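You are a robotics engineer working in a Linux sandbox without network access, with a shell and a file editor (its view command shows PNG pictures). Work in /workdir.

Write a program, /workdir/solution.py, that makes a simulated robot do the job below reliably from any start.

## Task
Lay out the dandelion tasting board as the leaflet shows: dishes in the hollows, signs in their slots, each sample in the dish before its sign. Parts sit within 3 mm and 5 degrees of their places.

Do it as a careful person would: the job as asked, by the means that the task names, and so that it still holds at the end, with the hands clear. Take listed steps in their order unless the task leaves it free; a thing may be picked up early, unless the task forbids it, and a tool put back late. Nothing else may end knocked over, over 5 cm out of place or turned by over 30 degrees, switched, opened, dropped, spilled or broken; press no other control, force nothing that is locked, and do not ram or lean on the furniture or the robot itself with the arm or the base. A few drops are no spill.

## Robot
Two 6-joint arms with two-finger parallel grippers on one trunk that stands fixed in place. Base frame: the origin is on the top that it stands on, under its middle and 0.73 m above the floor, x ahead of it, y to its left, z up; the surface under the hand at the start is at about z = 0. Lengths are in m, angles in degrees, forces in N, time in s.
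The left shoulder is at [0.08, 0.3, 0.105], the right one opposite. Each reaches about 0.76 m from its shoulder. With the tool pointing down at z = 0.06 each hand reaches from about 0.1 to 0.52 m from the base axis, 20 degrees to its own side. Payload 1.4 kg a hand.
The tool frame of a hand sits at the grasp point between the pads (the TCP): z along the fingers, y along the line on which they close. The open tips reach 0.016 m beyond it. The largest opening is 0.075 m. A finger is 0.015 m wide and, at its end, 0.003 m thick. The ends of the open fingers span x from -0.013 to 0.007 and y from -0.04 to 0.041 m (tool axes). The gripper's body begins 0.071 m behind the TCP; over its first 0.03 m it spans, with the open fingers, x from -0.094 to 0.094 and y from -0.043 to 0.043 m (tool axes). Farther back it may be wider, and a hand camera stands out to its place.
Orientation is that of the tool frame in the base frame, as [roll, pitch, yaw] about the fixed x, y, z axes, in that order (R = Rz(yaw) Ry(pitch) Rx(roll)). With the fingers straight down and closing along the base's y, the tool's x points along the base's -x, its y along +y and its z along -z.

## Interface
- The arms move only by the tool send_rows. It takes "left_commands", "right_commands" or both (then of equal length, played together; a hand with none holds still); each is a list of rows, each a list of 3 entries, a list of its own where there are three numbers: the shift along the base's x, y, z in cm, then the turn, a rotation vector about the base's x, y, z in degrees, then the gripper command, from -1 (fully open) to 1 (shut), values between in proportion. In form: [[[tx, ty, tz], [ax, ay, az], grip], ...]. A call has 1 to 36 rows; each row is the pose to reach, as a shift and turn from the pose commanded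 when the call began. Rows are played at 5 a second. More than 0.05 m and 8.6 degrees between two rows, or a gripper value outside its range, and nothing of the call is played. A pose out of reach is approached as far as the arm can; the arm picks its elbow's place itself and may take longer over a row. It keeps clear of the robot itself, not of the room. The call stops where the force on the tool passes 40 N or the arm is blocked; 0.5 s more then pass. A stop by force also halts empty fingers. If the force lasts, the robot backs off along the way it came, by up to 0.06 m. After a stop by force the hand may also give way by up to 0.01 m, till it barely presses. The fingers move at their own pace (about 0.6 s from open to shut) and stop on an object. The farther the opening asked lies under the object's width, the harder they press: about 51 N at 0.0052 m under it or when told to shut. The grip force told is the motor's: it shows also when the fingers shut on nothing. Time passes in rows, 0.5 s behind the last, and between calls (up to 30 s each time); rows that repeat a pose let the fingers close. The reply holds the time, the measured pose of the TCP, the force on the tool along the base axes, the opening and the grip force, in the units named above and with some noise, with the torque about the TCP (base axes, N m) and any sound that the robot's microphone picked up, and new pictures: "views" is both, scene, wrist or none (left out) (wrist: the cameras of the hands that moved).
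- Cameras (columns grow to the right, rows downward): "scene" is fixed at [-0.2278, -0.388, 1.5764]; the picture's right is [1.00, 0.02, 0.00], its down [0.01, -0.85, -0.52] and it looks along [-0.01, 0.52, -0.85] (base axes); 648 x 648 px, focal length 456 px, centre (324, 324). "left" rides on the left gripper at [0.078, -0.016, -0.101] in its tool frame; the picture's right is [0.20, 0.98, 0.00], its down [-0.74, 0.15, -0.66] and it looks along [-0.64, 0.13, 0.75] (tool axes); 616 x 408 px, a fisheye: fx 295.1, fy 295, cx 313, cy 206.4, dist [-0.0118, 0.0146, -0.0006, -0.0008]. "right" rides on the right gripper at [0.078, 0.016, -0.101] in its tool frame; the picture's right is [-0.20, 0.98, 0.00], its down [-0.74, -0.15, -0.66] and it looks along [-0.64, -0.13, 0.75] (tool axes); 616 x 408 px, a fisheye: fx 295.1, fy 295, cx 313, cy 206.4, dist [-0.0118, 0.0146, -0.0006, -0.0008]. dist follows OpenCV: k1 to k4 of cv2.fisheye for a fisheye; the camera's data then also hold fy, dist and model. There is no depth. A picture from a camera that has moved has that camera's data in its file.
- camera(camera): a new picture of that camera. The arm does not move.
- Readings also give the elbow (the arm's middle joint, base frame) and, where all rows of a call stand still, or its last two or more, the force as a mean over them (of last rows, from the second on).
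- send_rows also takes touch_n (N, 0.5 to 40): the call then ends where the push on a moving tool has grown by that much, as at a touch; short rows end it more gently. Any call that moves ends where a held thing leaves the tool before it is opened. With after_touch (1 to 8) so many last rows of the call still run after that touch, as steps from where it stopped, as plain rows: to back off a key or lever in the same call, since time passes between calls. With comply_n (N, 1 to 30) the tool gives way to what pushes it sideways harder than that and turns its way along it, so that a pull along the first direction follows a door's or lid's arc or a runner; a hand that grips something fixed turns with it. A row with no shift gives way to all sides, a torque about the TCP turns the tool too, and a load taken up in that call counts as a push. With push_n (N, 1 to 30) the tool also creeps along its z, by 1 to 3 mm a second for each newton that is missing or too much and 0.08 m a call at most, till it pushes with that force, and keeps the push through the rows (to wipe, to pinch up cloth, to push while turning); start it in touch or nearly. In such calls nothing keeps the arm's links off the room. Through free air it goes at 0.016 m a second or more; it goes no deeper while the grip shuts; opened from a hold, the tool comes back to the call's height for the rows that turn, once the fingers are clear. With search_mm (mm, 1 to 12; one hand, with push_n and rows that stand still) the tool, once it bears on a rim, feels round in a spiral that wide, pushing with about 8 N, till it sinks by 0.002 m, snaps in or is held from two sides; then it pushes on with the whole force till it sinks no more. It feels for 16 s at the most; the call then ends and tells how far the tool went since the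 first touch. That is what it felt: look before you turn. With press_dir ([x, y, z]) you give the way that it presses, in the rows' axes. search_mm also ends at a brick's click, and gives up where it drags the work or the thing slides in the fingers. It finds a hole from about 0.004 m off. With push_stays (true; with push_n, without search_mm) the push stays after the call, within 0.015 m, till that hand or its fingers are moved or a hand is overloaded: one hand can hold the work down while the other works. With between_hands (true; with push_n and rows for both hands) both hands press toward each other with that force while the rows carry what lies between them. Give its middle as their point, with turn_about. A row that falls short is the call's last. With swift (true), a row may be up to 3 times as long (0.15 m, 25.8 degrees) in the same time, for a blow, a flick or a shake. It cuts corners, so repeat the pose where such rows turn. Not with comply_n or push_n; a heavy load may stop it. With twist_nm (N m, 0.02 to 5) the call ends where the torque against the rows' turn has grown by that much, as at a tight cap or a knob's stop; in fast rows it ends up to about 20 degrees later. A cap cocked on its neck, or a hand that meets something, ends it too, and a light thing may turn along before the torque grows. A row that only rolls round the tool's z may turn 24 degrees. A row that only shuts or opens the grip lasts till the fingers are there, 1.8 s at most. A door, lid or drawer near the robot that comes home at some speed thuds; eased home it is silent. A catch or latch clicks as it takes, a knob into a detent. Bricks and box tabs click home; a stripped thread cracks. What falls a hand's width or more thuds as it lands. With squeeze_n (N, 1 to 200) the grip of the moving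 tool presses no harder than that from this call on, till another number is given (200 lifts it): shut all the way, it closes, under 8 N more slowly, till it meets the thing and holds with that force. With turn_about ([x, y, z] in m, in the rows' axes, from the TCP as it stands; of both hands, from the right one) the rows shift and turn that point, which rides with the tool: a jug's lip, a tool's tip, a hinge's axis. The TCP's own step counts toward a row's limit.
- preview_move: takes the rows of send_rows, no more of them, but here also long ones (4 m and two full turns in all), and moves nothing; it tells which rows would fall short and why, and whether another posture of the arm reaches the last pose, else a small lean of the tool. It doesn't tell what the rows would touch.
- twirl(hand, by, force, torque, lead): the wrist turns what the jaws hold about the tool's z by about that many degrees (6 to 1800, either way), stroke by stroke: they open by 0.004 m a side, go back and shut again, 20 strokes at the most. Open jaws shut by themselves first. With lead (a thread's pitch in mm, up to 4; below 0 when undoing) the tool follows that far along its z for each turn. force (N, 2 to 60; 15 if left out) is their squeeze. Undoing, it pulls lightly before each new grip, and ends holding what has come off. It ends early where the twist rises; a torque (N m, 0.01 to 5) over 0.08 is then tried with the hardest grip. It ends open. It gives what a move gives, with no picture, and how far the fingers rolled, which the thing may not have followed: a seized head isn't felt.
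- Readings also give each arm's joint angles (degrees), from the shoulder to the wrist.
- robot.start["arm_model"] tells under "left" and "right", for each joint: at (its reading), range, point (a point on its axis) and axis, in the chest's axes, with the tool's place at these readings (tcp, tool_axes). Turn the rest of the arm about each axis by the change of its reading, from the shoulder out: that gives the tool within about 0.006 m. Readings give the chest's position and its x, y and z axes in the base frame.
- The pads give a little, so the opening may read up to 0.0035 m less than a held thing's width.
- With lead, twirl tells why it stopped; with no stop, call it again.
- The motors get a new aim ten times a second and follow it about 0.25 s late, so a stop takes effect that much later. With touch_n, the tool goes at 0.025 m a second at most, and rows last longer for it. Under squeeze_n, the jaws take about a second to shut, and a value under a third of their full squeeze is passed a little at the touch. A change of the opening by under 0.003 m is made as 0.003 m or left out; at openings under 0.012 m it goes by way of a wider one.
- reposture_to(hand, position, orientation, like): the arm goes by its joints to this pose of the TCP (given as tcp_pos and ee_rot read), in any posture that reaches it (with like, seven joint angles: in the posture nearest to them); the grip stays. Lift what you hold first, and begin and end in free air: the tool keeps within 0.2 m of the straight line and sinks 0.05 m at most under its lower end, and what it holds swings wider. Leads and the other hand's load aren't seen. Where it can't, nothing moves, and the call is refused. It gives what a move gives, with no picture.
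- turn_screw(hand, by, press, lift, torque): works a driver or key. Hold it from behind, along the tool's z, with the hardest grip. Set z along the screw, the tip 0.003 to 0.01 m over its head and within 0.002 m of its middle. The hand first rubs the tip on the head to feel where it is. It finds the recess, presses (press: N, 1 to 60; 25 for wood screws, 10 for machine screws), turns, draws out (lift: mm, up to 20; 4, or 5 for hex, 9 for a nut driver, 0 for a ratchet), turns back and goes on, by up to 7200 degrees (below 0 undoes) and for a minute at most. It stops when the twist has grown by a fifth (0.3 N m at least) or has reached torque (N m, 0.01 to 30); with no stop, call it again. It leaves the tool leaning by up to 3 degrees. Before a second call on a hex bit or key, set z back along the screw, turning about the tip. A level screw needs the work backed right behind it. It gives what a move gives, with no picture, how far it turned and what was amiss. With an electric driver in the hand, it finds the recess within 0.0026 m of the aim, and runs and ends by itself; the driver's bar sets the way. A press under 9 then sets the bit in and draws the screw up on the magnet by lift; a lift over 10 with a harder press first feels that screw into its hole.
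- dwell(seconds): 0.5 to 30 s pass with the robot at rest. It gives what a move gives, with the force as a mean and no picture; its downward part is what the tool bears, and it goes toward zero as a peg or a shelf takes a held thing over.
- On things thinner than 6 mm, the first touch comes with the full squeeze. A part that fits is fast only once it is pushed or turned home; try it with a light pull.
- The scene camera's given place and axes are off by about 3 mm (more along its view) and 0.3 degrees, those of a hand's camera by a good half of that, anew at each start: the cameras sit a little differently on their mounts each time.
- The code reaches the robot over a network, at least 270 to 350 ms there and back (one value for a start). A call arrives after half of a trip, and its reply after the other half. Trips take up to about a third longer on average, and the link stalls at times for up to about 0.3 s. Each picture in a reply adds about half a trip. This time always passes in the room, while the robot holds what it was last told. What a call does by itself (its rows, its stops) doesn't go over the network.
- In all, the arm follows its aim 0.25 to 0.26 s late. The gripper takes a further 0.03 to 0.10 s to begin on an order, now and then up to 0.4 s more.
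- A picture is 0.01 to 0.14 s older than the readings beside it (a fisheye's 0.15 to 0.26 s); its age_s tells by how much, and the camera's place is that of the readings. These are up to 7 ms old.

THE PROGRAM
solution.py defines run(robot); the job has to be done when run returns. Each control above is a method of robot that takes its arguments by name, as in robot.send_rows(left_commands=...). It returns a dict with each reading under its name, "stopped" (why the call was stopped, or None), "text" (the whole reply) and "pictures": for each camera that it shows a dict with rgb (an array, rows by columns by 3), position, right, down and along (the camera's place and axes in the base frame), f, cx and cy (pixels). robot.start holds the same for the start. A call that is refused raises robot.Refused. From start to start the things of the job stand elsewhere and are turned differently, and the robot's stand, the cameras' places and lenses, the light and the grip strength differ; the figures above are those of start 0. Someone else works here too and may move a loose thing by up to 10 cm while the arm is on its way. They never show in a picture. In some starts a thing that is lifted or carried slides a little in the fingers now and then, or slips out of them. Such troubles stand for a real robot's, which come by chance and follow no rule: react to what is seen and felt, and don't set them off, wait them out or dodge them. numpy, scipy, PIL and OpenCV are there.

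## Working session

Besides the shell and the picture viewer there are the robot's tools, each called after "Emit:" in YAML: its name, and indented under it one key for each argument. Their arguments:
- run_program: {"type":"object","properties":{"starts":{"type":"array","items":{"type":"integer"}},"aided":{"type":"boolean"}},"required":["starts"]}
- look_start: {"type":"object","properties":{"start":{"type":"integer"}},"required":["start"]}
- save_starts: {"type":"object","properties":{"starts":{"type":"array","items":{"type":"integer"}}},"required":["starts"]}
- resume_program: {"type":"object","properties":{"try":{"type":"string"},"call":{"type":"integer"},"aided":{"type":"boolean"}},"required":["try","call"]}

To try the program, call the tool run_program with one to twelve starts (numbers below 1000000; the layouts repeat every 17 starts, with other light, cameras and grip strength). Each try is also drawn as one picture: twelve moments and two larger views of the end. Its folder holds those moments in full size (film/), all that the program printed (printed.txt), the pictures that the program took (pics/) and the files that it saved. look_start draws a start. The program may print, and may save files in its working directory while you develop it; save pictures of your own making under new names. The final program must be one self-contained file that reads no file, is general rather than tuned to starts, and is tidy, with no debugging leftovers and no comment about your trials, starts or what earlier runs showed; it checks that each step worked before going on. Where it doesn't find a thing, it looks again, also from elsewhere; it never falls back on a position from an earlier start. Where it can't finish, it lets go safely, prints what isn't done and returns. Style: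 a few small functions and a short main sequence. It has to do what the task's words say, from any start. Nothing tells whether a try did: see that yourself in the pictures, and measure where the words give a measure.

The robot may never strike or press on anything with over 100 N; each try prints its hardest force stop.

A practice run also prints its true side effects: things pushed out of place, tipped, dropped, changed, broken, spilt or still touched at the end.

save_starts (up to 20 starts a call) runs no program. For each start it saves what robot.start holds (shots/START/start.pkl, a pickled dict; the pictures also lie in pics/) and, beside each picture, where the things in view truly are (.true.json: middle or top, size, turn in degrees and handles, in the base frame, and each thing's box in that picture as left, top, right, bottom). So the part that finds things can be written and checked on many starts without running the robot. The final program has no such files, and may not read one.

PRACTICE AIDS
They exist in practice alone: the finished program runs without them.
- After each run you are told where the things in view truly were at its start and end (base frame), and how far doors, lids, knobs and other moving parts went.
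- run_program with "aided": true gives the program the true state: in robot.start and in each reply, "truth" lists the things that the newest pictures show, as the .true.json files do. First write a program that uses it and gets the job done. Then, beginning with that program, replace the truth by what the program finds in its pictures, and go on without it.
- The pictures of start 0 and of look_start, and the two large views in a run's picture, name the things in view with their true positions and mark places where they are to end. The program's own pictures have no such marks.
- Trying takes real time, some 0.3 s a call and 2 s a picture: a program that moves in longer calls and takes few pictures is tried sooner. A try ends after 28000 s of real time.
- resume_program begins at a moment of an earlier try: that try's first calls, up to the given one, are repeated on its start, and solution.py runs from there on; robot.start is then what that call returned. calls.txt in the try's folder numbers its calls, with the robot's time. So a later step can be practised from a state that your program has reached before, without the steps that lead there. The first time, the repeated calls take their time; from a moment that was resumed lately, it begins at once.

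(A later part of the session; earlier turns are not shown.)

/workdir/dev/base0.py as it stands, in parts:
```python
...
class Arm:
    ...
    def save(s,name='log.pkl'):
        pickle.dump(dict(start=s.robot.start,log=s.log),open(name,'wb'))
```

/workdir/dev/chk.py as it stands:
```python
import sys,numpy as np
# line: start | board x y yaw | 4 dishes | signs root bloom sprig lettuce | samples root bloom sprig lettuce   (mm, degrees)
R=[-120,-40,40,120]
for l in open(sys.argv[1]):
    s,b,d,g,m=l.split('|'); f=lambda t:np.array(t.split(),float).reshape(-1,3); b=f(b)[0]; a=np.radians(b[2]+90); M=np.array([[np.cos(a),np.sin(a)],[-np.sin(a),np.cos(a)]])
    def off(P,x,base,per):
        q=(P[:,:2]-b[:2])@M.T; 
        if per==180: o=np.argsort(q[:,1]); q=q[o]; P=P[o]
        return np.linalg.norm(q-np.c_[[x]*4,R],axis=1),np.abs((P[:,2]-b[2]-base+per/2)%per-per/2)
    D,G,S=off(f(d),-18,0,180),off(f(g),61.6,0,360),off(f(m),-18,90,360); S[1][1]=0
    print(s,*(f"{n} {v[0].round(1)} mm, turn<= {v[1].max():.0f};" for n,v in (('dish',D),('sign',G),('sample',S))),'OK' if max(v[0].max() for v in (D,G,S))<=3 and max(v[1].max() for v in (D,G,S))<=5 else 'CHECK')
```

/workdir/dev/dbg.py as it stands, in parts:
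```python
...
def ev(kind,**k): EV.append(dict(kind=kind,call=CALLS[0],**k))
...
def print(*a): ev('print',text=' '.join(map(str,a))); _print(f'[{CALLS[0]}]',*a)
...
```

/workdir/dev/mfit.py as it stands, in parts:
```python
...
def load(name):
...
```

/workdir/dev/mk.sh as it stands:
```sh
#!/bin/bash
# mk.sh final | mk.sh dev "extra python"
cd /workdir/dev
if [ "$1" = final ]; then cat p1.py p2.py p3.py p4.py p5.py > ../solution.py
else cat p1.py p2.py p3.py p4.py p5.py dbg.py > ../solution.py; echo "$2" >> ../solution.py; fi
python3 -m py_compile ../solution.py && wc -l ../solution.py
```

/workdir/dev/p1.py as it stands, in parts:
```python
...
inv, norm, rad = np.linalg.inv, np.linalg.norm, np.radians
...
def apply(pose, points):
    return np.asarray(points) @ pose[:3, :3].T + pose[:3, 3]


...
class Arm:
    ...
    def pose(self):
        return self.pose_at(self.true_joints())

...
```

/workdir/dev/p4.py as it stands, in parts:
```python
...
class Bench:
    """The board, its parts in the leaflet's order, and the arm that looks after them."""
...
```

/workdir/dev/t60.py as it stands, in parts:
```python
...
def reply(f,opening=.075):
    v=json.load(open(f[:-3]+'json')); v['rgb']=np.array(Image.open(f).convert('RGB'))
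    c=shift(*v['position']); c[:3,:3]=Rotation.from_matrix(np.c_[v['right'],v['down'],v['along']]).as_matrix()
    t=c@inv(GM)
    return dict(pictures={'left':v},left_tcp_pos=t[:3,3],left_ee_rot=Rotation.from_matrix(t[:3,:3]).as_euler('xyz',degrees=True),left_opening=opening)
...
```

```bash
cd /workdir/dev; cat > r34.txt <<'E'
237|403 320 -93|380 201 -93 382 281 -92 387 360 -92 390 441 -93|460 197 -92 463 277 -93 467 357 -94 470 437 -93|380 200 -2 382 280 20 387 360 -2 390 441 -3
238|414 311 -81|414 190 -81 402 269 -81 390 348 -81 378 428 -81|494 202 -82 482 281 -82 470 360 -81 458 440 -82|413 190 9 401 269 -118 391 350 8 377 427 9
239|428 309 -86|417 188 -86 411 268 -86 406 348 -86 402 428 -87|498 193 -86 492 273 -86 487 353 -86 482 433 -86|417 188 4 410 267 -162 407 347 4 400 428 3
257|418 208 -91|396 87 -91 398 167 -91 400 248 -91 402 328 89|477 86 -92 479 166 -91 481 246 -91 483 327 -91|397 88 -1 397 167 -113 401 248 -3 401 329 -2
241|362 366 -94|335 249 -94 346 408 -94 340 328 -94 354 487 -94|416 242 -94 421 321 -94 427 401 -94 433 482 -94|334 248 -4 339 326 28 347 407 -4 353 486 -4
242|393 372 -94|368 254 -94 372 334 86 377 413 -93 382 494 -94|447 249 -94 452 328 -93 458 409 -94 463 488 -94|367 254 -4 371 333 9 378 413 -3 382 493 -4
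263|344 172 -92|320 53 -92 330 293 -92 326 213 -92 323 132 -92|401 49 -93 404 129 -93 408 209 -93 411 289 -94|320 54 -3 323 133 -115 327 212 -2 331 293 -2
318|385 225 -91|364 105 -91 366 185 -91 368 265 -92 370 345 -92|445 103 -92 446 183 -92 449 263 -92 451 343 -92|363 105 -2 365 185 -100 369 265 -2 370 346 -2
335|386 225 -91|364 106 -91 366 185 -91 368 266 -91 370 346 -92|445 103 -91 446 183 -92 449 263 -92 451 343 -93|364 106 -1 365 186 -99 368 264 -2 369 345 -2
247|414 307 -94|386 188 -94 392 268 86 398 348 -94 405 428 -95|467 182 -94 473 262 -94 479 342 -95 485 422 -94|386 189 -4 391 267 6 398 348 -4 404 428 -5
E
python3 chk.py r34.txt; python3 chk2.py r33.txt r34.txt
cd /workdir/runs; python3 - <<'E'
from PIL import Image, ImageDraw
import glob
S=[237,238,239,257,241,242,263,318,335,247]
W=Image.new('RGB',(462*4,306*3))
for k,s in enumerate(S):
    f=sorted(glob.glob(f'034_start{s}/pics/*_left.png'))[-1]
    im=Image.open(f).convert('RGB').resize((462,306)); ImageDraw.Draw(im).text((3,3),str(s),fill=(255,255,0)); W.paste(im,(462*(k%4),306*(k//4)))
W.save('/tmp/ends34.png')
E
md5sum /workdir/solution.py; grep -n -i -E "open\(|truth|start [0-9]|layout|trial|debug|pickle|np\.load|imread" /workdir/solution.py; grep -n "^import\|^from" /workdir/solution.py; grep -n "#" /workdir/solution.py | cut -c1-170
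```

```text
237 dish [1.3 0.9 0.9 1.3] mm, turn<= 1; sign [1.8 0.6 0.5 0.9] mm, turn<= 1; sample [1.7 1.4 0.9 1.3] mm, turn<= 1; OK
238 dish [1.  0.6 0.3 1.4] mm, turn<= 0; sign [0.4 0.9 1.4 2.1] mm, turn<= 1; sample [2.  1.5 2.5 0.5] mm, turn<= 1; OK
239 dish [1.4 1.8 1.3 0.6] mm, turn<= 1; sign [0.6 0.5 0.4 0.9] mm, turn<= 0; sample [1.4 3.  0.7 1.8] mm, turn<= 1; OK
257 dish [2.3 1.9 0.8 0.3] mm, turn<= 0; sign [1.1 0.9 1.2 1.3] mm, turn<= 1; sample [1.  2.7 0.4 1.3] mm, turn<= 2; OK
241 dish [1.6 1.4 1.2 1.6] mm, turn<= 0; sign [0.9 0.9 1.  1.3] mm, turn<= 0; sample [1.7 2.6 0.2 1.1] mm, turn<= 0; OK
242 dish [1.4 0.7 0.8 1.8] mm, turn<= 1; sign [1.4 0.4 1.6 0.6] mm, turn<= 1; sample [0.6 1.3 0.2 1.4] mm, turn<= 1; OK
263 dish [1.8 1.7 1.5 0.5] mm, turn<= 0; sign [1.  0.9 1.3 1.5] mm, turn<= 2; sample [2.2 1.7 0.7 0.9] mm, turn<= 1; OK
318 dish [1.  0.4 0.4 1. ] mm, turn<= 1; sign [1.1 0.9 1.9 2.5] mm, turn<= 1; sample [1.9 1.3 1.3 1.1] mm, turn<= 1; OK
335 dish [2.  1.3 1.  0.7] mm, turn<= 1; sign [1.1 1.3 1.2 1.6] mm, turn<= 2; sample [2.  2.4 1.5 1.1] mm, turn<= 1; OK
247 dish [1.8 1.3 0.8 0.6] mm, turn<= 1; sign [1.  0.9 1.  1.2] mm, turn<= 1; sample [1.7 2.6 0.8 0.4] mm, turn<= 1; OK
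301 yaw -91.4 dish<=1.1 sign<=0.8 samples [0.8 1.7 1.8 1.6] turn<=1 OK
226 yaw -91.8 dish<=1.3 sign<=1.0 samples [1.5 1.5 1.7 1.7] turn<=2 OK
227 yaw -94.8 dish<=0.8 sign<=0.6 samples [0.9 1.9 0.9 0.9] turn<=0 OK
228 yaw -89.4 dish<=1.6 sign<=1.0 samples [1.  0.3 1.1 0.5] turn<=1 OK
230 yaw -94.4 dish<=1.3 sign<=0.7 samples [1.1 2.4 1.3 1.5] turn<=0 OK
231 yaw -94.1 dish<=0.9 sign<=1.2 samples [0.4 0.8 0.4 0.1] turn<=3 OK
232 yaw -92.3 dish<=0.9 sign<=0.4 samples [1.2 1.5 0.7 0.4] turn<=0 OK
234 yaw -90.1 dish<=1.8 sign<=0.7 samples [1.7 2.2 2.  1.1] turn<=0 OK
235 yaw -89.2 dish<=1.4 sign<=1.1 samples [1.6 1.7 1.2 1.4] turn<=0 OK
236 yaw -89.9 dish<=1.5 sign<=1.2 samples [0.9 1.3 0.9 1.3] turn<=1 OK
237 yaw -92.6 dish<=1.5 sign<=0.7 samples [0.8 1.6 0.6 0.8] turn<=1 OK
238 yaw -81.4 dish<=0.9 sign<=1.0 samples [1.7 1.6 1.8 1.6] turn<=1 OK
239 yaw -86.3 dish<=1.5 sign<=0.9 samples [0.7 2.7 0.9 2.2] turn<=1 OK
257 yaw -91.4 dish<=1.6 sign<=1.1 samples [0.2 2.3 0.1 2. ] turn<=2 OK
241 yaw -94.3 dish<=1.5 sign<=1.1 samples [1.5 2.9 0.6 1.3] turn<=0 OK
242 yaw -93.7 dish<=1.2 sign<=1.0 samples [0.6 1.8 0.5 1. ] turn<=1 OK
263 yaw -92.4 dish<=1.7 sign<=0.9 samples [1.6 1.3 0.8 0.6] turn<=1 OK
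318 yaw -91.4 dish<=0.5 sign<=1.0 samples [1.5 1.5 0.6 1. ] turn<=1 OK
335 yaw -91.4 dish<=1.1 sign<=0.7 samples [1.1 2.  1.5 1.9] turn<=1 OK
247 yaw -94.3 dish<=1.2 sign<=0.7 samples [1.2 2.5 1.2 1.3] turn<=1 OK
dish mean [[-0.7, 0.1], [-0.9, -0.0], [-0.6, 0.1], [-0.4, 0.5]] sd [[0.5, 0.6], [0.5, 0.4], [0.7, 0.5], [0.5, 0.4]]
sign mean [[0.6, -0.1], [0.2, -0.2], [0.5, 0.0], [0.3, 0.1]] sd [[0.4, 0.3], [0.4, 0.3], [0.3, 0.3], [0.3, 0.4]]
sample mean [[-0.7, 0.1], [-1.4, -0.8], [-0.4, -0.2], [-1.0, 0.2]] sd [[0.7, 0.6], [0.6, 0.8], [0.8, 0.6], [0.7, 0.6]]
sample - half dish: mean [[-0.37, 0.04], [-0.96, -0.73], [-0.13, -0.21], [-0.79, -0.01]] sd [[0.72, 0.56], [0.56, 0.78], [0.76, 0.63], [0.7, 0.56]]
sample - dish: mean [[-0.0, 0.0], [-0.51, -0.71], [0.17, -0.26], [-0.6, -0.25]] sd [[0.83, 0.64], [0.59, 0.85], [0.81, 0.74], [0.8, 0.62]]
bloom x [-1.7 -1.1  0.1 -0.3 -1.  -0.6 -1.1 -1.8 -1.3 -1.3 -1.4 -1.6 -2.6 -2.
 -2.3 -1.6 -1.3 -1.5 -1.8 -2.1] dish x [-0.7 -1.1 -0.1 -1.3 -1.2  0.3 -0.1 -0.8 -1.2 -1.3 -1.4 -0.6 -1.5 -1.
 -1.4 -0.7 -1.2 -0.5 -0.8 -1.1]
bc5faab1e7452db6534ac25e592ea4f4  /workdir/solution.py
557:        trials = random.choice(best, 3000) + scale * spread * random.normal(size=(3000, 6))
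558:        points = (probes - shape.middle) @ Rotation.from_rotvec(-trials[:, 3:]).as_matrix() + trials[:, None, :3]
561:        best = trials[np.argsort(-score @ weights)[:150]]
7:import collections
8:import contextlib
9:import copy
10:import functools
11:import itertools
13:import cv2
14:import numpy as np
15:from scipy.ndimage import gaussian_filter1d
16:from scipy.optimize import least_squares
17:from scipy.spatial import ConvexHull
18:from scipy.spatial.transform import Rotation
28:# ---------------------------------------------------------------- poses
93:# ---------------------------------------------------------------- arm
101:SHAKE = rad([1, 1, -1, 1, 1, -1])  # turns every joint, yet hardly moves the fingertips
148:        self.sag = np.zeros(6)  # how far each joint has to be told beyond its aim
268:# ---------------------------------------------------------------- what the things look like
270:# Colours as (log R/G, log B/G), measured against the grey of the gripper.
328:        self.bulk = {'sprig': 10, 'lettuce': 5}.get(colour, 0) * MM  # where along x most of its colour lies
428:# Sections of a finger in the tool frame: z, far x, near x, thickness.
430:# Sections of the long samples: x, y, z, half width.
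437:BLOOM = [(3, 12), (13.2, 21), (18, 13)]  # z, radius
459:        self.tried = []  # tilts of the grasps that have not worked on it
466:# ---------------------------------------------------------------- pictures
592:    # The edge lies where the colour is halfway between those on its two sides.
659:# ---------------------------------------------------------------- grasps and ways
661:# width, squeeze (N) and tips (their height on it): how a part is held; depth: how far it sinks into
662:# its place; rest: its height before it is moved; period: the turn that leaves it unchanged;
663:# spares (mm of opening), offsets (mm along it) and tilts: the grasps to choose from, best first;
664:# topple: how far a fall may turn it about its axes.
676:CLEAR = 0.032  # straight rise that frees the fingers of a part, or a part of its place
876:# ---------------------------------------------------------------- finding things
881:LIKELY, SURE = 0.55, 0.8  # shares of an outline that have to lie on edges
882:PLAY = np.array([1.0, 1.3]) * MM  # of a dish in its hollow
884:# How far from its middle (mm along and across the dish) a sample seems to the camera: held, and lying.
987:        self.load = self.grasp = self.held = None  # the part in the hand, the grasp on it and its pose there
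988:        self.source = self.taken_at = None  # the poses of that part and of the tool when it was gripped
1178:# ---------------------------------------------------------------- moving things
1180:NUDGES = [(0, 0), (1.5, 0), (-1.5, 0), (0, 1.5), (0, -1.5), (3, 0), (-3, 0), (4.5, 0), (-4.5, 0)]  # mm, to find a hole
1181:AIMED_AT, ACCEPTED = 2.0, 2.7  # mm that a sample may seem off its place: at first, and after some moves
1224:        bench.held = squared(bench.held, 1)  # the pads square a part that has flat sides
1296:        bench.held = inv(arm.pose()) @ part.pose  # lower down, a dish may hide its tip
```

View /tmp/ends34.png

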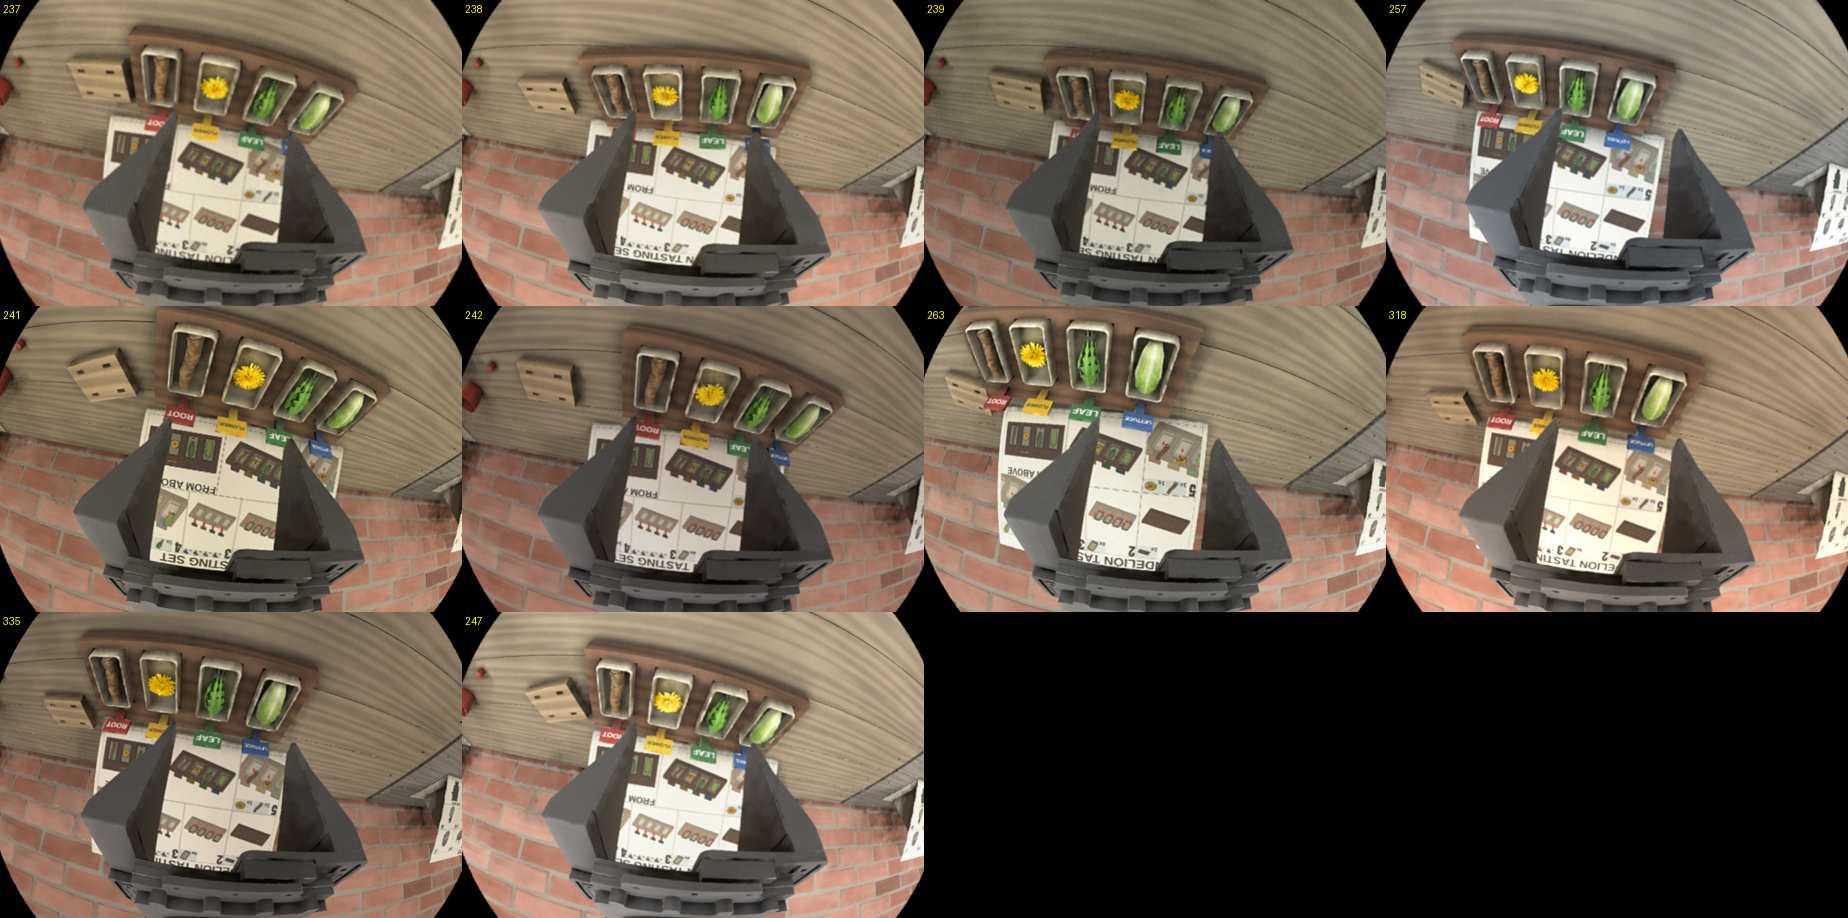

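```bash
cd /workdir/dev; ls r*.txt; for f in r*.txt; do echo == $f; python3 chk2.py $f 2>/dev/null | grep -E "^sample mean|^sample - half|^dish mean"; done; for o in old2[3-9]; do echo $o; grep -h "^SEEMS" $o/p4.py; done; diff old27/p4.py p4.py; diff old27/p5.py p5.py; diff old27/p2.py p2.py
```

```text
r24.txt
r25.txt
r27.txt
r28.txt
r33.txt
r34.txt
== r24.txt
dish mean [[-0.2, 0.1], [-0.5, 0.0], [-0.4, 0.3], [0.3, 0.4]] sd [[0.2, 0.5], [0.6, 0.3], [0.5, 0.6], [0.4, 0.5]]
sample mean [[0.2, 0.6], [-0.2, -0.2], [0.1, -0.2], [-0.6, -0.0]] sd [[0.8, 0.5], [1.2, 1.1], [1.0, 0.6], [0.9, 0.5]]
sample - half dish: mean [[0.3, 0.55], [0.08, -0.2], [0.24, -0.34], [-0.71, -0.22]] sd [[0.8, 0.46], [1.08, 1.09], [0.94, 0.44], [0.74, 0.42]]
== r25.txt
dish mean [[-0.3, 0.1], [-0.3, -0.1], [-0.1, 0.3], [-0.1, 0.3]] sd [[0.5, 0.5], [0.5, 0.3], [0.6, 0.4], [0.8, 0.4]]
sample mean [[0.2, 0.1], [-0.4, 0.0], [-0.4, 0.2], [-1.2, 0.3]] sd [[1.2, 0.4], [1.0, 0.7], [0.9, 0.6], [0.5, 0.7]]
sample - half dish: mean [[0.34, 0.04], [-0.26, 0.05], [-0.35, 0.07], [-1.09, 0.18]] sd [[1.12, 0.45], [0.97, 0.7], [0.91, 0.5], [0.38, 0.68]]
== r27.txt
dish mean [[-0.3, 0.1], [-0.9, 0.1], [-0.5, 0.4], [0.0, 0.6]] sd [[0.5, 0.5], [0.3, 0.4], [0.8, 0.6], [0.8, 0.4]]
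sample mean [[0.2, 0.4], [-0.9, 0.2], [0.0, -0.3], [-0.4, 0.2]] sd [[0.8, 0.3], [1.1, 0.6], [1.0, 0.5], [0.8, 0.6]]
sample - half dish: mean [[0.33, 0.37], [-0.5, 0.21], [0.28, -0.5], [-0.39, -0.13]] sd [[0.87, 0.31], [1.1, 0.66], [0.69, 0.49], [0.75, 0.52]]
== r28.txt
dish mean [[-0.9, 0.0], [-0.6, 0.2], [-0.5, -0.0], [0.4, 0.6]] sd [[0.4, 0.5], [0.4, 0.3], [0.5, 0.6], [0.6, 0.4]]
sample mean [[-0.4, 0.0], [-1.0, 0.1], [-0.6, -0.0], [-0.3, 0.3]] sd [[0.5, 0.4], [0.3, 0.9], [0.6, 0.6], [0.8, 0.3]]
sample - half dish: mean [[0.01, 0.03], [-0.64, -0.01], [-0.36, -0.02], [-0.46, -0.04]] sd [[0.46, 0.51], [0.35, 0.88], [0.65, 0.55], [0.81, 0.37]]
== r33.txt
dish mean [[-0.9, 0.1], [-0.8, 0.0], [-0.3, 0.1], [-0.2, 0.6]] sd [[0.4, 0.6], [0.6, 0.3], [0.7, 0.6], [0.5, 0.4]]
sample mean [[-0.6, -0.0], [-1.0, -1.0], [-0.7, -0.1], [-0.8, 0.3]] sd [[0.7, 0.7], [0.6, 0.7], [1.0, 0.4], [0.6, 0.4]]
sample - half dish: mean [[-0.16, -0.07], [-0.63, -0.99], [-0.55, -0.15], [-0.72, -0.01]] sd [[0.8, 0.54], [0.53, 0.64], [0.76, 0.28], [0.67, 0.41]]
== r34.txt
dish mean [[-0.6, 0.1], [-1.0, -0.1], [-0.9, 0.0], [-0.5, 0.4]] sd [[0.5, 0.6], [0.3, 0.4], [0.5, 0.4], [0.5, 0.3]]
sample mean [[-0.9, 0.2], [-1.8, -0.6], [-0.2, -0.3], [-1.1, 0.2]] sd [[0.6, 0.5], [0.4, 0.8], [0.6, 0.8], [0.7, 0.6]]
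sample - half dish: mean [[-0.58, 0.14], [-1.3, -0.48], [0.28, -0.28], [-0.85, -0.01]] sd [[0.55, 0.56], [0.35, 0.83], [0.47, 0.84], [0.72, 0.67]]
old23
SEEMS_HELD = {'sprig': (1.1, 0.3), 'lettuce': (0, 0.6), 'root': (0.6, 0.3), 'bloom': (0.6, 0.2)}
SEEMS_LYING = {'sprig': (-0.4, -0.2), 'lettuce': (-0.7, -0.3), 'root': (0.3, 0.1), 'bloom': (-0.8, -0.1)}
old24
SEEMS_HELD = {'sprig': (1.1, 0.3), 'lettuce': (0, 0.6), 'root': (0.6, 0.3), 'bloom': (0.6, 0.2)}
SEEMS_LYING = {'sprig': (-0.4, -0.2), 'lettuce': (-0.7, -0.3), 'root': (0.3, 0.1), 'bloom': (-0.8, -0.1)}
old25
SEEMS_HELD = {'sprig': (1.1, 0.3), 'lettuce': (0, 0.6), 'root': (0.6, 0.3), 'bloom': (0.6, 0.2)}
SEEMS_LYING = {'sprig': (-0.4, -0.2), 'lettuce': (-0.7, -0.3), 'root': (0.3, 0.1), 'bloom': (-0.8, -0.1)}
old26
SEEMS_HELD = {'sprig': (1.1, 0.3), 'lettuce': (0, 0.6), 'root': (0.6, 0.3), 'bloom': (0.6, 0.2)}
SEEMS_LYING = {'sprig': (-0.4, -0.2), 'lettuce': (-0.7, -0.3), 'root': (0.3, 0.1), 'bloom': (-0.8, -0.1)}
old27
SEEMS_HELD = {'sprig': (0.9, 0.3), 'lettuce': (0.4, 0.5), 'root': (0.3, 0.1), 'bloom': (0.4, 0)}
SEEMS_LYING = {'sprig': (-0.4, -0.2), 'lettuce': (-0.8, -0.3), 'root': (0.1, 0.2), 'bloom': (-0.8, -0.3)}
old28
SEEMS_HELD = {'sprig': (0.9, 0.3), 'lettuce': (0.4, 0.5), 'root': (0.3, 0.1), 'bloom': (0.4, 0)}
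SEEMS_LYING = {'sprig': (-0.4, -0.2), 'lettuce': (-0.8, -0.3), 'root': (0.1, 0.2), 'bloom': (-0.8, -0.3)}
old29
SEEMS_HELD = {'sprig': (0.9, 0.3), 'lettuce': (0.4, 0.5), 'root': (0.3, 0.1), 'bloom': (0.4, 0)}
SEEMS_LYING = {'sprig': (-0.4, -0.2), 'lettuce': (-0.8, -0.3), 'root': (0.1, 0.2), 'bloom': (-0.8, -0.3)}
134a135,137
>     def dish_at(self, pose):
>         return next((dish for dish in self.dishes if dish.pose is not None and dish.covers(pose)), None)
> 
136,137c139
<         dishes = [dish for dish in self.dishes if dish.pose is not None and dish.covers(pose)]
<         return dishes[0] if dishes and part in self.samples else None
---
>         return self.dish_at(pose) if part in self.samples else None
181a184
>         A slot is told by its dish too if the camera looks so flatly that the dish hides it.
186,197c189,201
<         seen = sight(self.board, (12, 8, 5, 3, 2))
<         if seen.support > 0.55:
<             self.follow(self.board, level(seen.pose))
<         dish = self.dish_under(part, self.board.pose @ part.place)
<         seen = sight(dish, (6, 4, 3, 2)) if dish else seen
<         if seen.support <= (0.8 if dish else 0.55):
<             self.board_lost = True
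<             raise Trouble(f'the place of the {part.name} is no longer where it was')
<         if not dish:
<             return seen.pose @ part.place
<         hollow = seen.pose @ inv(dish.pose) @ self.board.pose @ part.place
<         return between(hollow, seen.pose @ shift(z=DISH_FLOOR - HOLLOW_FLOOR), 0.5)
---
>         board = sight(self.board, (12, 8, 5, 3, 2))
>         if board.support > 0.55:
>             self.follow(self.board, level(board.pose))
>         hidden = part in self.signs and picture.camera()[2, 2] > -0.2
>         dish = self.dish_at(self.board.pose @ shift(HOLLOW_X, part.place[1, 3]))
>         seen = sight(dish, (6, 4, 3, 2)) if dish and (hidden or part in self.samples) else None
>         if seen and seen.support > 0.8:
>             place = seen.pose @ inv(dish.pose) @ self.board.pose @ part.place
>             return place if hidden else between(place, seen.pose @ shift(z=DISH_FLOOR - HOLLOW_FLOOR), 0.5)
>         if board.support > 0.55 and (hidden or not seen):
>             return board.pose @ part.place
>         self.board_lost = True
>         raise Trouble(f'the place of the {part.name} is no longer where it was')
5c5
< NUDGES = [(0, 0), (1.5, 0), (-1.5, 0), (0, 1.5), (0, -1.5), (3, 0), (-3, 0)]  # mm, to feel for a hole
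---
> NUDGES = [(0, 0), (1.5, 0), (-1.5, 0), (0, 1.5), (0, -1.5), (3, 0), (-3, 0), (4.5, 0), (-4.5, 0)]  # mm, to find a hole
65,66c65,66
<         return fit([picture], part.shape, tool @ held, (2.5, 1.5, 2.5, 1, 2.5, 1.5), bench.others(part),
<                    pivot=apply(inv(held), (0, 0, 0.01)))
---
>         spread = (2.5, 1.5, 2.5, 1, 8 if part in bench.signs else 2.5, 1.5)
>         return fit([picture], part.shape, tool @ held, spread, bench.others(part), pivot=apply(inv(held), (0, 0, 0.01)))
107a108
>         """A sign is first lowered halfway, for a firm push beside its slot would twist it in the fingers."""
110,111c111,115
<         arm.settle(offset @ shift(z=-3 * MM) @ tool, 0)
<         return (arm.pose() - tool)[2, 3] < 0.55 * part.kind.depth
---
>         for height in (8 * MM, -3 * MM) if part in bench.signs else (-3 * MM,):
>             arm.settle(offset @ shift(z=height) @ tool, 0)
>             if (arm.pose() - tool)[2, 3] > max(height + 4 * MM, 0.55 * part.kind.depth):
>                 return False
>         return True
115a120,121
>     if part in bench.signs:
>         bench.held = inv(arm.pose()) @ part.pose  # lower down, a dish may hide its tip
152c152
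<     parts = [grid((-3, 3), (-23, 23), (38, 64)), grid((-3, 3), (-7, 7), (0, 45))]
---
>     parts = [grid((-2.2, 2.2), (-22.8, 22.8), (36.5, 64)), grid((-2.2, 2.2), (-7, 7), (0, 45))]
```

```bash
cd /workdir/dev; grep -n "def centred" -A22 p2.py; sed -n 1,40p p3.py; cat dbg.py; cat evl.py
```

```text
385:def centred(picture, shape, pose):
386-    """The pose of a ragged round shape, moved to the middle of where its colour shows brightly."""
387-    points = grid(range(-26, 27), range(-26, 27), [13])
388-    points = points[norm(points[:, :2], axis=1) < 26 * MM]
389-    pixels = picture.pixels(apply(inv(picture.camera()) @ pose, points))[None]
390-    light, colour = (read(picture.feature(name), pixels)[0] for name in ('light', shape.colour))
391-    return pose @ shift(*np.average(points[:, :2], 0, colour * (light > np.percentile(light, 75) - 0.7) + 1e-9))


# ---------------------------------------------------------------- grasps and ways

# width, squeeze (N) and tips (their height on it): how a part is held; depth: how far it sinks into
# its place; rest: its height before it is moved; period: the turn that leaves it unchanged;
# spares (mm of opening), offsets (mm along it) and tilts: the grasps to choose from, best first;
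# topple: how far a fall may turn it about its axes.
Kind = collections.namedtuple('Kind', 'width squeeze tips depth rest period spares offsets tilts topple')
SAMPLE_TILTS = (0, 10, -8, 20, -20, 35, -35)
KINDS = {
    'dish': Kind(0.052, 25, 0.011, 0.006, 0, 180, (20, 10), (0, -15, -30), (0, 10, 20, 30, 37, 44), (15, 12, 8)),
    'sign': Kind(0.046, 45, 0.047, 0.016, 0.006, 180, (8,), (1,), (20, 10, 26, 32, 38, 43, 48), (70, 70, 70)),
    'sprig': Kind(0.030, 4, 0.007, 0.018, 0, 360, (20, 10, 4), (3, 15), SAMPLE_TILTS, (1, 12, 8)),
    'lettuce': Kind(0.034, 4, 0.010, 0.018, 0, 360, (20, 10, 3), (2, 14, -14), SAMPLE_TILTS, (1, 12, 8)),
    'root': Kind(0.019, 5, 0.006, 0.018, 0, 360, (22, 12), (-3, 12, -16), SAMPLE_TILTS, (1, 12, 8)),
    'bloom': Kind(0.037, 4, 0.006, 0.018, 0, 30, (20, 10), (0,), SAMPLE_TILTS, (12, 12, 1)),
}
Grasp = collections.namedtuple('Grasp', 'tool width gap tilt cost square')
CLEAR = 0.032  # straight rise that frees the fingers of a part, or a part of its place
TIPS = shift(z=-FINGER[0][0] * MM)
BODY = np.r_[grid(range(-100, 11, 14), range(-48, 49, 16), [-65]), grid((-100, 10), (-48, 0, 48), [-101]),
             grid([94], range(-42, 11, 13), [-87]), grid([108], range(-42, 11, 13), [-104])]
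STAND = [grid((-72, 72), (-72, 72), (0, 100)), np.r_[ring(68, 68, 0, 67), ring(68, 68, 135, 67), ring(9, 9, 200)]]
ROBOT = [Thing('mast', Shape(None, [grid((-45, 45), (-45, 45), (0, 600))]), np.eye(4)),
         Thing('shoulder', Shape(None, STAND), shift(*BASE[:2]))]
HOLDER = Shape(None, [grid((-45, 45), (-55, 55), (0, 20))])
LEAFLET = Shape(None, [np.r_[grid((100, 300), (-270, 270), [0]), grid((235, 300), (-270, 270), [266])]])


def fallen_sign(part, pose):
    return part.kind is KINDS['sign'] and pose[2, 2] < 0.9


def askew(part, pose):
    """Whether a part with this pose lies otherwise than level at one of its usual heights."""
    return pose[2, 2] < 0.993 or min(abs(pose[2, 3] - z) for z in (part.kind.rest, part.place[2, 3])) > 6 * MM


def flattened(part, pose):


# ================= development harness (not part of the final program)
import pickle, sys, time, traceback
EV=[]; CALLS=[0]; TR={}; SH={id(BOARD):'board',id(DISH):'dish',id(FINGERS):'fingers',**{id(v):k+' sign' for k,v in SIGNS.items()},**{id(v):k for k,v in SAMPLES.items()}}
TN={'tasting board':'board','tasting dish':'dish','root sign':'root sign','flower sign':'bloom sign','leaf sign':'sprig sign','lettuce sign':'lettuce sign','lettuce heart':'lettuce','root stick':'root','dandelion leaf sprig':'sprig','dandelion bloom':'bloom'}
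def ev(kind,**k): EV.append(dict(kind=kind,call=CALLS[0],**k))
class Spy:
    def __init__(s,r): s.r=r; s.start=r.start; s.Refused=r.Refused
    def __getattr__(s,n):
        def call(**k):
            r=getattr(s.r,n)(**k); CALLS[0]+=1
            ev('call',pic='left' in (r.get('pictures') or {}),reply={a:b for a,b in r.items() if a not in('pictures','truth')},n=len(k.get('left_commands',())),who=[f.name for f in traceback.extract_stack(limit=7)[:-1]])
            return r
        return call
_pi=Picture.__init__
def _pinit(s,arm):
    _pi(s,arm); s.id=CALLS[0]; ev('pic',view={**s.view,'rgb':None},n=CALLS[0]-(RESUME[1] if RESUME else 0),q=s.joints,opening=arm.opening(),truth=arm.reply.get('truth'))
Picture.__init__=_pinit
_fit=fit
def fit(picture,shape,pose,spread,others=(),*a,**k):
    f=_fit(picture,shape,pose,spread,others,*a,**k)
    ev('fit',pic=max(p.id for p in picture),npics=len(picture),shape=SH.get(id(shape)),start=pose,pose=f.pose,support=f.support,count=f.count,spread=spread,args=a,kw=k,others=[(SH.get(id(o.shape),o.name),o.pose) for o in others],who=sys._getframe(1).f_code.co_name)
    return f
_reach=Arm.settle
def _r(s,goal,*a,**k):
    out=_reach(s,goal,*a,**k); ev('reach',miss=(s.pose()-goal)[:3,3],goal=goal,who=sys._getframe(1).f_code.co_name,sag=s.sag); return out
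Arm.settle=_r
_print=print
def print(*a): ev('print',text=' '.join(map(str,a))); _print(f'[{CALLS[0]}]',*a)
BENCH=[]; _bi=Bench.__init__
def _binit(s,arm): _bi(s,arm); BENCH.append(s)
Bench.__init__=_binit
def snapshot(b): return dict(errors=b.arm.errors,first=b.arm.first_joints,mount=b.arm.given_mount,board=b.board.pose,holder=b.holder.pose,parts=[p.pose for p in b.parts],signs=[p.name for p in b.signs],arm={k:getattr(b.arm,k) for k in ('aim','sent','sag','gap','slack','squeeze')})
_lay=lay
def lay(b,part,*a,**k):
    ev('lay',name=part.name,state=snapshot(b))
    if ONLY and not ONLY(b,part): return True
    return _lay(b,part,*a,**k)
def report(truth):
    T=[(TN[t['name']],t) for t in truth if t['name'] in TN]; b=[t for n,t in T if n=='board'][0]; B=placed(*b['centre'][:2],0,b['yaw']+90); o=[]
    for n,t in sorted(T,key=lambda a:(a[0]!='dish','sign' not in a[0],a[1]['centre'][1])):
        if n=='board': continue
        p=apply(inv(B),t['centre'])*1000; y=min(ROWS.values(),key=lambda y:abs(y*1000-p[1])) if n=='dish' else ROWS[n.split()[0]]
        a=t['yaw']-b['yaw']-(90 if n in SAMPLES else 0); per=180 if n=='dish' else 360
        d=p[:2]-[1000*(SLOT_X if 'sign' in n else HOLLOW_X),y*1000]
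        o.append(f"{n[:3]}{'S' if 'sign' in n else ''}"+('--' if norm(d)>60 else f"({d[0]:.1f},{d[1]:.1f},z{t['foot_top_z'][0]*1000:.0f},{(a+per/2)%per-per/2:.0f}d,t{t['tilt']})"))
    _print(' '.join(o))
ONLY=None; RESUME=None; DROP=(); PLAN={}; DROPPED=set()
_play=Arm.play
def play(s,path,view=False):
    b=BENCH[0] if BENCH else None; who=[f.name for f in traceback.extract_stack(limit=8)]
    if b and b.load and b.load.name in PLAN and 'carry_to' in who and PLAN[b.load.name][0] in who:
        f=PLAN.pop(b.load.name)[1]; rest=path[:-8] if view else path; k=int(f*(len(rest)-1))
        if k>30: _play(s,rest[:k-20]); rest=rest[k-20:]; k=20
        rows=s.rows([q+s.sag for q in (rest+rest[-1:]*4)[:k+4]]); g=max(-1,1-2*(s.opening()+.008)/WIDEST)
        for r in rows[k:k+3]: r[2]=g
        s.reply=s.robot.send_rows(left_commands=rows,views='none',squeeze_n=s.squeeze); s.sent=(rest+rest[-1:]*4)[k+3]+s.sag; s.aim=s.sent-s.sag
        _play(s,[s.aim]*5)
        raise Trouble('INJECTED drop of '+b.load.name)
    return _play(s,path,view)
Arm.play=play
_run=run
def run(robot):
    spy=Spy(robot); t0=time.process_time()
    rng=np.random.default_rng(int(robot.start['pictures']['left']['rgb'].sum()))
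    for kind in DROP:
        name=list(ROWS)[rng.integers(4)]; PLAN[{'dish':'dish for the %s','sign':'%s sign','sample':'%s'}[kind]%name]=('rise',rng.uniform(.6,1)) if rng.random()<.15 else ('travel',rng.uniform(.1,.95))
    DROPPED.update(PLAN); _print(PLAN and list(PLAN))
    if RESUME:
        old=pickle.load(open(f'/workdir/runs/{RESUME[0]}/ev.pkl','rb'))['ev']; st=[e for e in old if e['kind']=='lay' and e['call']==RESUME[1]][0]['state']; CALLS[0]=RESUME[1]
        def survey(b,twist):
            a=b.arm; a.first_joints,a.given_mount=st['first'],st['mount']; a.__dict__.update(st['arm']); a.set_errors(st['errors']); b.board.pose=st['board']; b.holder.pose=st['holder']; b.signs.sort(key=lambda s:st['signs'].index(s.name))
            for p,q in zip(b.parts,st['parts']): p.pose=q
            return True
        Bench.survey=survey
    try: _run(spy)
    except Exception: _print(traceback.format_exc()[-900:])
    r=robot.send_rows(right_commands=[[[0,0,0],[0,0,0],-1]],views='both')
    for e in EV:
        for t in e.get('truth') or ():
            if t['name']!='tasting dish': TR[t['name']]=t
    if 'truth' in r:
        names={t['name'] for t in r['truth']}; report(list(r['truth'])+[t for n,t in TR.items() if n not in names])
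    pickle.dump(dict(ev=EV,state=snapshot(BENCH[0]),end=r.get('truth')),open('ev.pkl','wb'))
    _print('calls',CALLS[0],'pics',sum(e['kind']=='pic' for e in EV),'cpu %.0f'%(time.process_time()-t0))
exec(open('/workdir/dev/ev.py').read().replace("__name__=='__main__'","0"))
```

```bash
cd /workdir/dev; diff old26/p2.py old27/p2.py | head -40; diff old26/p5.py old27/p5.py; diff old26/p4.py old27/p4.py; sed -n 198,340p p2.py; cat ../runs/034_start241/pics/$(ls ../runs/034_start241/pics | tail -4 | head -1); cat evl.py | head -40
```

```text
382a383,391
> 
> 
> def centred(picture, shape, pose):
>     """The pose of a ragged round shape, moved to the middle of where its colour shows brightly."""
>     points = grid(range(-26, 27), range(-26, 27), [13])
>     points = points[norm(points[:, :2], axis=1) < 26 * MM]
>     pixels = picture.pixels(apply(inv(picture.camera()) @ pose, points))[None]
>     light, colour = (read(picture.feature(name), pixels)[0] for name in ('light', shape.colour))
>     return pose @ shift(*np.average(points[:, :2], 0, colour * (light > np.percentile(light, 75) - 0.7) + 1e-9))
6c6
< AIMED_AT, ACCEPTED = 2.2, 2.7  # mm that a sample may seem off its place: at first, and after some moves
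---
> AIMED_AT, ACCEPTED = 2.0, 2.7  # mm that a sample may seem off its place: at first, and after some moves
75,76c75,76
<     part.pose = seen.pose
<     return inv(tool) @ seen.pose
---
>     part.pose = centred(picture, part.shape, seen.pose) if part.name == 'bloom' else seen.pose
>     return inv(tool) @ part.pose
11,13c11,13
< # How far from its middle (mm along and across the dish) a sample's outline puts it: held, and lying.
< SEEMS_HELD = {'sprig': (1.1, 0.3), 'lettuce': (0, 0.6), 'root': (0.6, 0.3), 'bloom': (0.6, 0.2)}
< SEEMS_LYING = {'sprig': (-0.4, -0.2), 'lettuce': (-0.7, -0.3), 'root': (0.3, 0.1), 'bloom': (-0.8, -0.1)}
---
> # How far from its middle (mm along and across the dish) a sample seems to the camera: held, and lying.
> SEEMS_HELD = {'sprig': (0.9, 0.3), 'lettuce': (0.4, 0.5), 'root': (0.3, 0.1), 'bloom': (0.4, 0)}
> SEEMS_LYING = {'sprig': (-0.4, -0.2), 'lettuce': (-0.8, -0.3), 'root': (0.1, 0.2), 'bloom': (-0.8, -0.3)}
291c291
<             return off < tolerance and (abs(heading(local)) < 1.7 * tolerance or part.name == 'bloom')
---
>             return off < tolerance and (abs(heading(local)) < 1.8 * tolerance or part.name == 'bloom')
        return bool(np.all(np.abs(apply(inv(self.pose), pose[:3, 3]))[:2] < self.shape.high[:2]))


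# ---------------------------------------------------------------- pictures

def read(image, pixels):
    pixels = pixels.astype(np.float32)
    return cv2.remap(image, pixels[..., 0], pixels[..., 1], cv2.INTER_LINEAR)


class Picture:
    """The arm's newest wrist picture."""

    def __init__(self, arm):
        self.arm, self.joints, self.view = arm, arm.true_joints(), arm.reply['pictures']['left']
        self.free = self.free_of_gripper(arm.opening())

    def camera(self):
        return self.arm.pose_at(self.joints) @ self.arm.mount

    def pixels(self, points):
        """Where points in the camera's frame show."""
        view, off = self.view, np.maximum(np.hypot(points[..., 0], points[..., 1]), 1e-9)
        angle = np.arctan2(off, points[..., 2])
        bent = angle * np.polyval([*view['dist'][::-1], 1], np.minimum(angle, 1.3)**2)
        return points[..., :2] * (bent / off)[..., None] * (view['f'], view['fy']) + (view['cx'], view['cy'])

    def free_of_gripper(self, gap):
        free = np.zeros(self.view['rgb'].shape[:2], np.uint8)
        cv2.circle(free, (round(self.view['cx']), round(self.view['cy'])), 318, 1, -1)
        free[315:, 100:500] = free[:1] = free[-1:] = free[:, :1] = free[:, -1:] = 0
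        for side, k in itertools.product((-1, 1), range(len(FINGER) - 1)):
            spots = self.pixels(apply(inv(self.arm.mount), finger(side, gap, FINGER[k:k + 2])))
            cv2.fillConvexPoly(free, cv2.convexHull(spots.round().astype(np.int32)), 0)
        return cv2.erode(free, np.ones((5, 5), np.uint8)).astype(np.float32)

    @functools.lru_cache(maxsize=3)
    def rgb(self):
        return cv2.GaussianBlur(self.view['rgb'].astype(np.float32), (0, 0), 0.6) + 4

    @functools.lru_cache(maxsize=3)
    def tint(self):
        tint = np.log(self.rgb()[..., ::2] / self.rgb()[..., 1:2])
        return np.maximum(tint - np.median(tint[360:400, 220:400], axis=(0, 1)), np.float32([-9, -1.5]))

    def feature(self, name):
        """Brightness ('light'), thin bright lines (None), or likeness to a colour from 0 to 1."""
        def distance(tints):
            red, blue = cv2.split(self.tint())
            return functools.reduce(np.minimum, (cv2.magnitude(red - u, 0.7 * (blue - v)) for u, v in tints))

        if name == 'light':
            return np.log(self.rgb().mean(2))
        if name is None:
            ridges = cv2.morphologyEx(self.feature('light'), cv2.MORPH_TOPHAT, np.ones((11, 11)))
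            return np.clip(ridges / 0.3, 0, 1) * (norm(self.tint() - COLOURS['table'][1], axis=2) < 0.12)
        other = distance([tint for key, tints in COLOURS.items() if key != name for tint in tints])
        return np.clip(2 * other / (other + distance(COLOURS[name])) - 0.5, 0, 1)


def search(pictures, shape, height, centre, radius, count=1):
    """The best (score, pose) matches of a shape that stands at this height near the centre."""
    cell = (5 if shape is BOARD else 2) * MM
    probes, weights = shape.probes()
    size = int(norm(probes[:, :2], axis=1).max() / cell) + 2
    span = np.arange(-int(radius / cell) - size, int(radius / cell) + size + 1) * cell
    xs, ys = np.meshgrid(centre[0] + span, centre[1] + span)
    layers = {z: top_view(pictures, shape.colour, np.dstack([xs, ys, np.full_like(xs, height + z)]))
              for z in np.unique(probes[:, 2])}
    best, yaws = np.full(xs.shape, -1.0), np.zeros(xs.shape)
    for yaw in range(-90, 90, 6 if shape in (BOARD, DISH) else 12):
        cells = np.round(apply(placed(0, 0, 0, yaw), probes)[:, :2] / cell).astype(int) + size
        score = 0
        for z, layer in layers.items():
            kernel, own = np.zeros((2 * size + 1,) * 2, np.float32), probes[:, 2] == z
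            np.add.at(kernel, (cells[own, 1], cells[own, 0]), weights[own])
            score = score + cv2.filter2D(layer, -1, kernel, borderType=cv2.BORDER_CONSTANT)
        best, yaws = np.maximum(best, score), np.where(score > best, yaw, yaws)
    best[np.hypot(xs - centre[0], ys - centre[1]) > radius] = -1
    found = []
    for _ in range(count):
        at = np.unravel_index(best.argmax(), best.shape)
        found.append((best[at], placed(xs[at], ys[at], height, yaws[at])))
        best[np.hypot(xs - xs[at], ys - ys[at]) < 0.05] = -1
    return found


def tumble(pictures, shape, pose, turns):
    """Shake a shape about a rough pose, by so many degrees at first, until it covers its colour in all pictures."""
    probes, weights = shape.probes()
    spread, random, best = np.r_[[0.012] * 3, rad(turns)], np.random.default_rng(0), np.zeros((1, 6))
    centre = pose @ shift(*shape.middle)
    for scale in 0.8**np.arange(12):
        trials = random.choice(best, 3000) + scale * spread * random.normal(size=(3000, 6))
        points = (probes - shape.middle) @ Rotation.from_rotvec(-trials[:, 3:]).as_matrix() + trials[:, None, :3]
        score = sum(read(picture.free * (picture.feature(shape.colour) - 0.5),
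                         picture.pixels(apply(inv(picture.camera()) @ centre, points))) for picture in pictures)
        best = trials[np.argsort(-score @ weights)[:150]]
    return centre @ to_pose(best[0]) @ shift(*-shape.middle)


def top_view(pictures, feature, points):
    """A feature (less one half) at points of the world, blended from all pictures that show them."""
    total, weight = 0, 1e-9
    for picture in pictures:
        local = apply(inv(picture.camera()), points)
        pixels = picture.pixels(local)
        trust = read(picture.free, pixels) / (np.sum(local**2, -1) / 0.04)**3
        total, weight = total + trust * (read(picture.feature(feature), pixels) - 0.5), weight + trust
    return cv2.GaussianBlur((total / weight).astype(np.float32), (0, 0), 0.6)


def find_edges(picture, marks, feature, to_camera, reach):
    """Look for an edge across each mark (point and direction), up to `reach` pixels away.

    Gives the pixels found, the normals and a weight: 0 for no edge, -1 where the view is blocked.
    """
    at = picture.pixels(apply(to_camera, marks[:, :3]))
    way = picture.pixels(apply(to_camera, marks[:, :3] + 1e-4 * marks[:, 3:])) - at
    normals = way[:, ::-1] * (1, -1) / norm(way, axis=1)[:, None]
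    steps = np.arange(-reach - 3, reach + 3.1, 0.5)
    across = at[:, None] + steps[:, None] * normals[:, None]
    profile, free = read(picture.feature(feature), across), read(picture.free, across) > 0.99
    rise = (profile[:, 8:-4] - profile[:, 4:-8]) * (free[:, 8:-4] & free[:, 4:-8])
    rise = gaussian_filter1d(rise, 0.8, axis=0) / (0.25 if feature == 'light' else 0.6)
    peak = np.argmax(rise * np.exp(-0.5 * (steps[6:-6] / (0.8 * reach))**2), axis=1)
    rows = np.arange(len(marks))[:, None]
    strength = rise[rows[:, 0], peak]
    # The edge lies where the colour is halfway between those on its two sides.
    half = 3 if feature == 'light' else 5
    colours = read(picture.rgb(), across[rows, peak[:, None] + 6 + np.arange(-half, half + 1)])
    change = colours[:, -1:] - colours[:, :1]
    share = np.sum((colours - colours[:, :1]) * change, 2) / np.maximum(np.sum(change**2, 2), 1)
    offset = steps[peak + 6] + 0.5 * (half + 0.5 - np.clip(share, 0, 1).sum(1))
    weight = np.where(free[:, len(steps) // 2], np.minimum(strength, 1) * (strength > 0.25), -1)
    return np.c_[at + offset[:, None] * normals, normals, weight]


def measure(picture, shape, pose, others, reach):
    """The marks of a shape that the camera can see, each with the pixel, normal and weight of an edge near it."""
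    camera, found = picture.camera(), [np.zeros((0, 8))]
    for marks, feature in shape.marks(apply(inv(pose), camera[:3, 3])):
{"position": [0.2385, 0.3028, 0.2095], "right": [-0.2714, 0.9625, -0.0049], "down": [0.6907, 0.1983, 0.6955], "along": [0.6703, 0.1853, -0.7186], "f": 295.1, "cx": 313.0, "cy": 206.4, "fy": 295.0, "dist": [-0.0118, 0.0146, -0.0006, -0.0008], "model": "fisheye", "age_s": 0.203}exec(open('/workdir/dev/ev.py').read().replace("__name__=='__main__'","0"))
```

```bash
cd /workdir/dev; sed -i "s/^SEEMS_HELD = .*/SEEMS_HELD = {'sprig': (1.1, 0.4), 'lettuce': (0.9, 0.5), 'root': (0.5, 0.1), 'bloom': (1.2, 0.5)}/" p4.py; grep -n "^SEEMS" p4.py
cat > extra.py <<'E'
LASTP=[None]; _sp=Bench.sight_place
def _sight(s,part,picture):
    LASTP[0]=_sp(s,part,picture); return LASTP[0]
Bench.sight_place=_sight
_ip=Bench.in_place
def _in(s,part,tol):
    LASTP[0]=None; r=_ip(s,part,tol)
    if part in s.samples and LASTP[0] is not None:
        ev('lying',name=part.name,seen=apply(inv(LASTP[0]),part.pose[:3,3])*1000,ok=r,truth=s.arm.reply.get('truth'))
    return r
Bench.in_place=_in
E
./mk.sh dev "$(cat extra.py)"; python3 - <<'E'
import pickle
e=pickle.load(open('/workdir/runs/032_start246/ev.pkl','rb'))
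print(e['end'][:2])
E
```

```text
12:SEEMS_HELD = {'sprig': (1.1, 0.4), 'lettuce': (0.9, 0.5), 'root': (0.5, 0.1), 'bloom': (1.2, 0.5)}
13:SEEMS_LYING = {'sprig': (-0.4, -0.2), 'lettuce': (-0.8, -0.3), 'root': (0.1, 0.2), 'bloom': (-0.8, -0.3)}
1548 ../solution.py
[{'name': 'tasting board', 'centre': [0.344, 0.172, 0.013], 'size': [0.34, 0.17, 0.026], 'yaw': -92.0, 'tilt': 0, 'foot_top_z': [0.0, 0.026]}, {'name': 'tasting dish', 'centre': [0.321, 0.052, 0.031], 'size': [0.052, 0.104, 0.022], 'yaw': -93.0, 'tilt': 0, 'foot_top_z': [0.02, 0.042]}]
```

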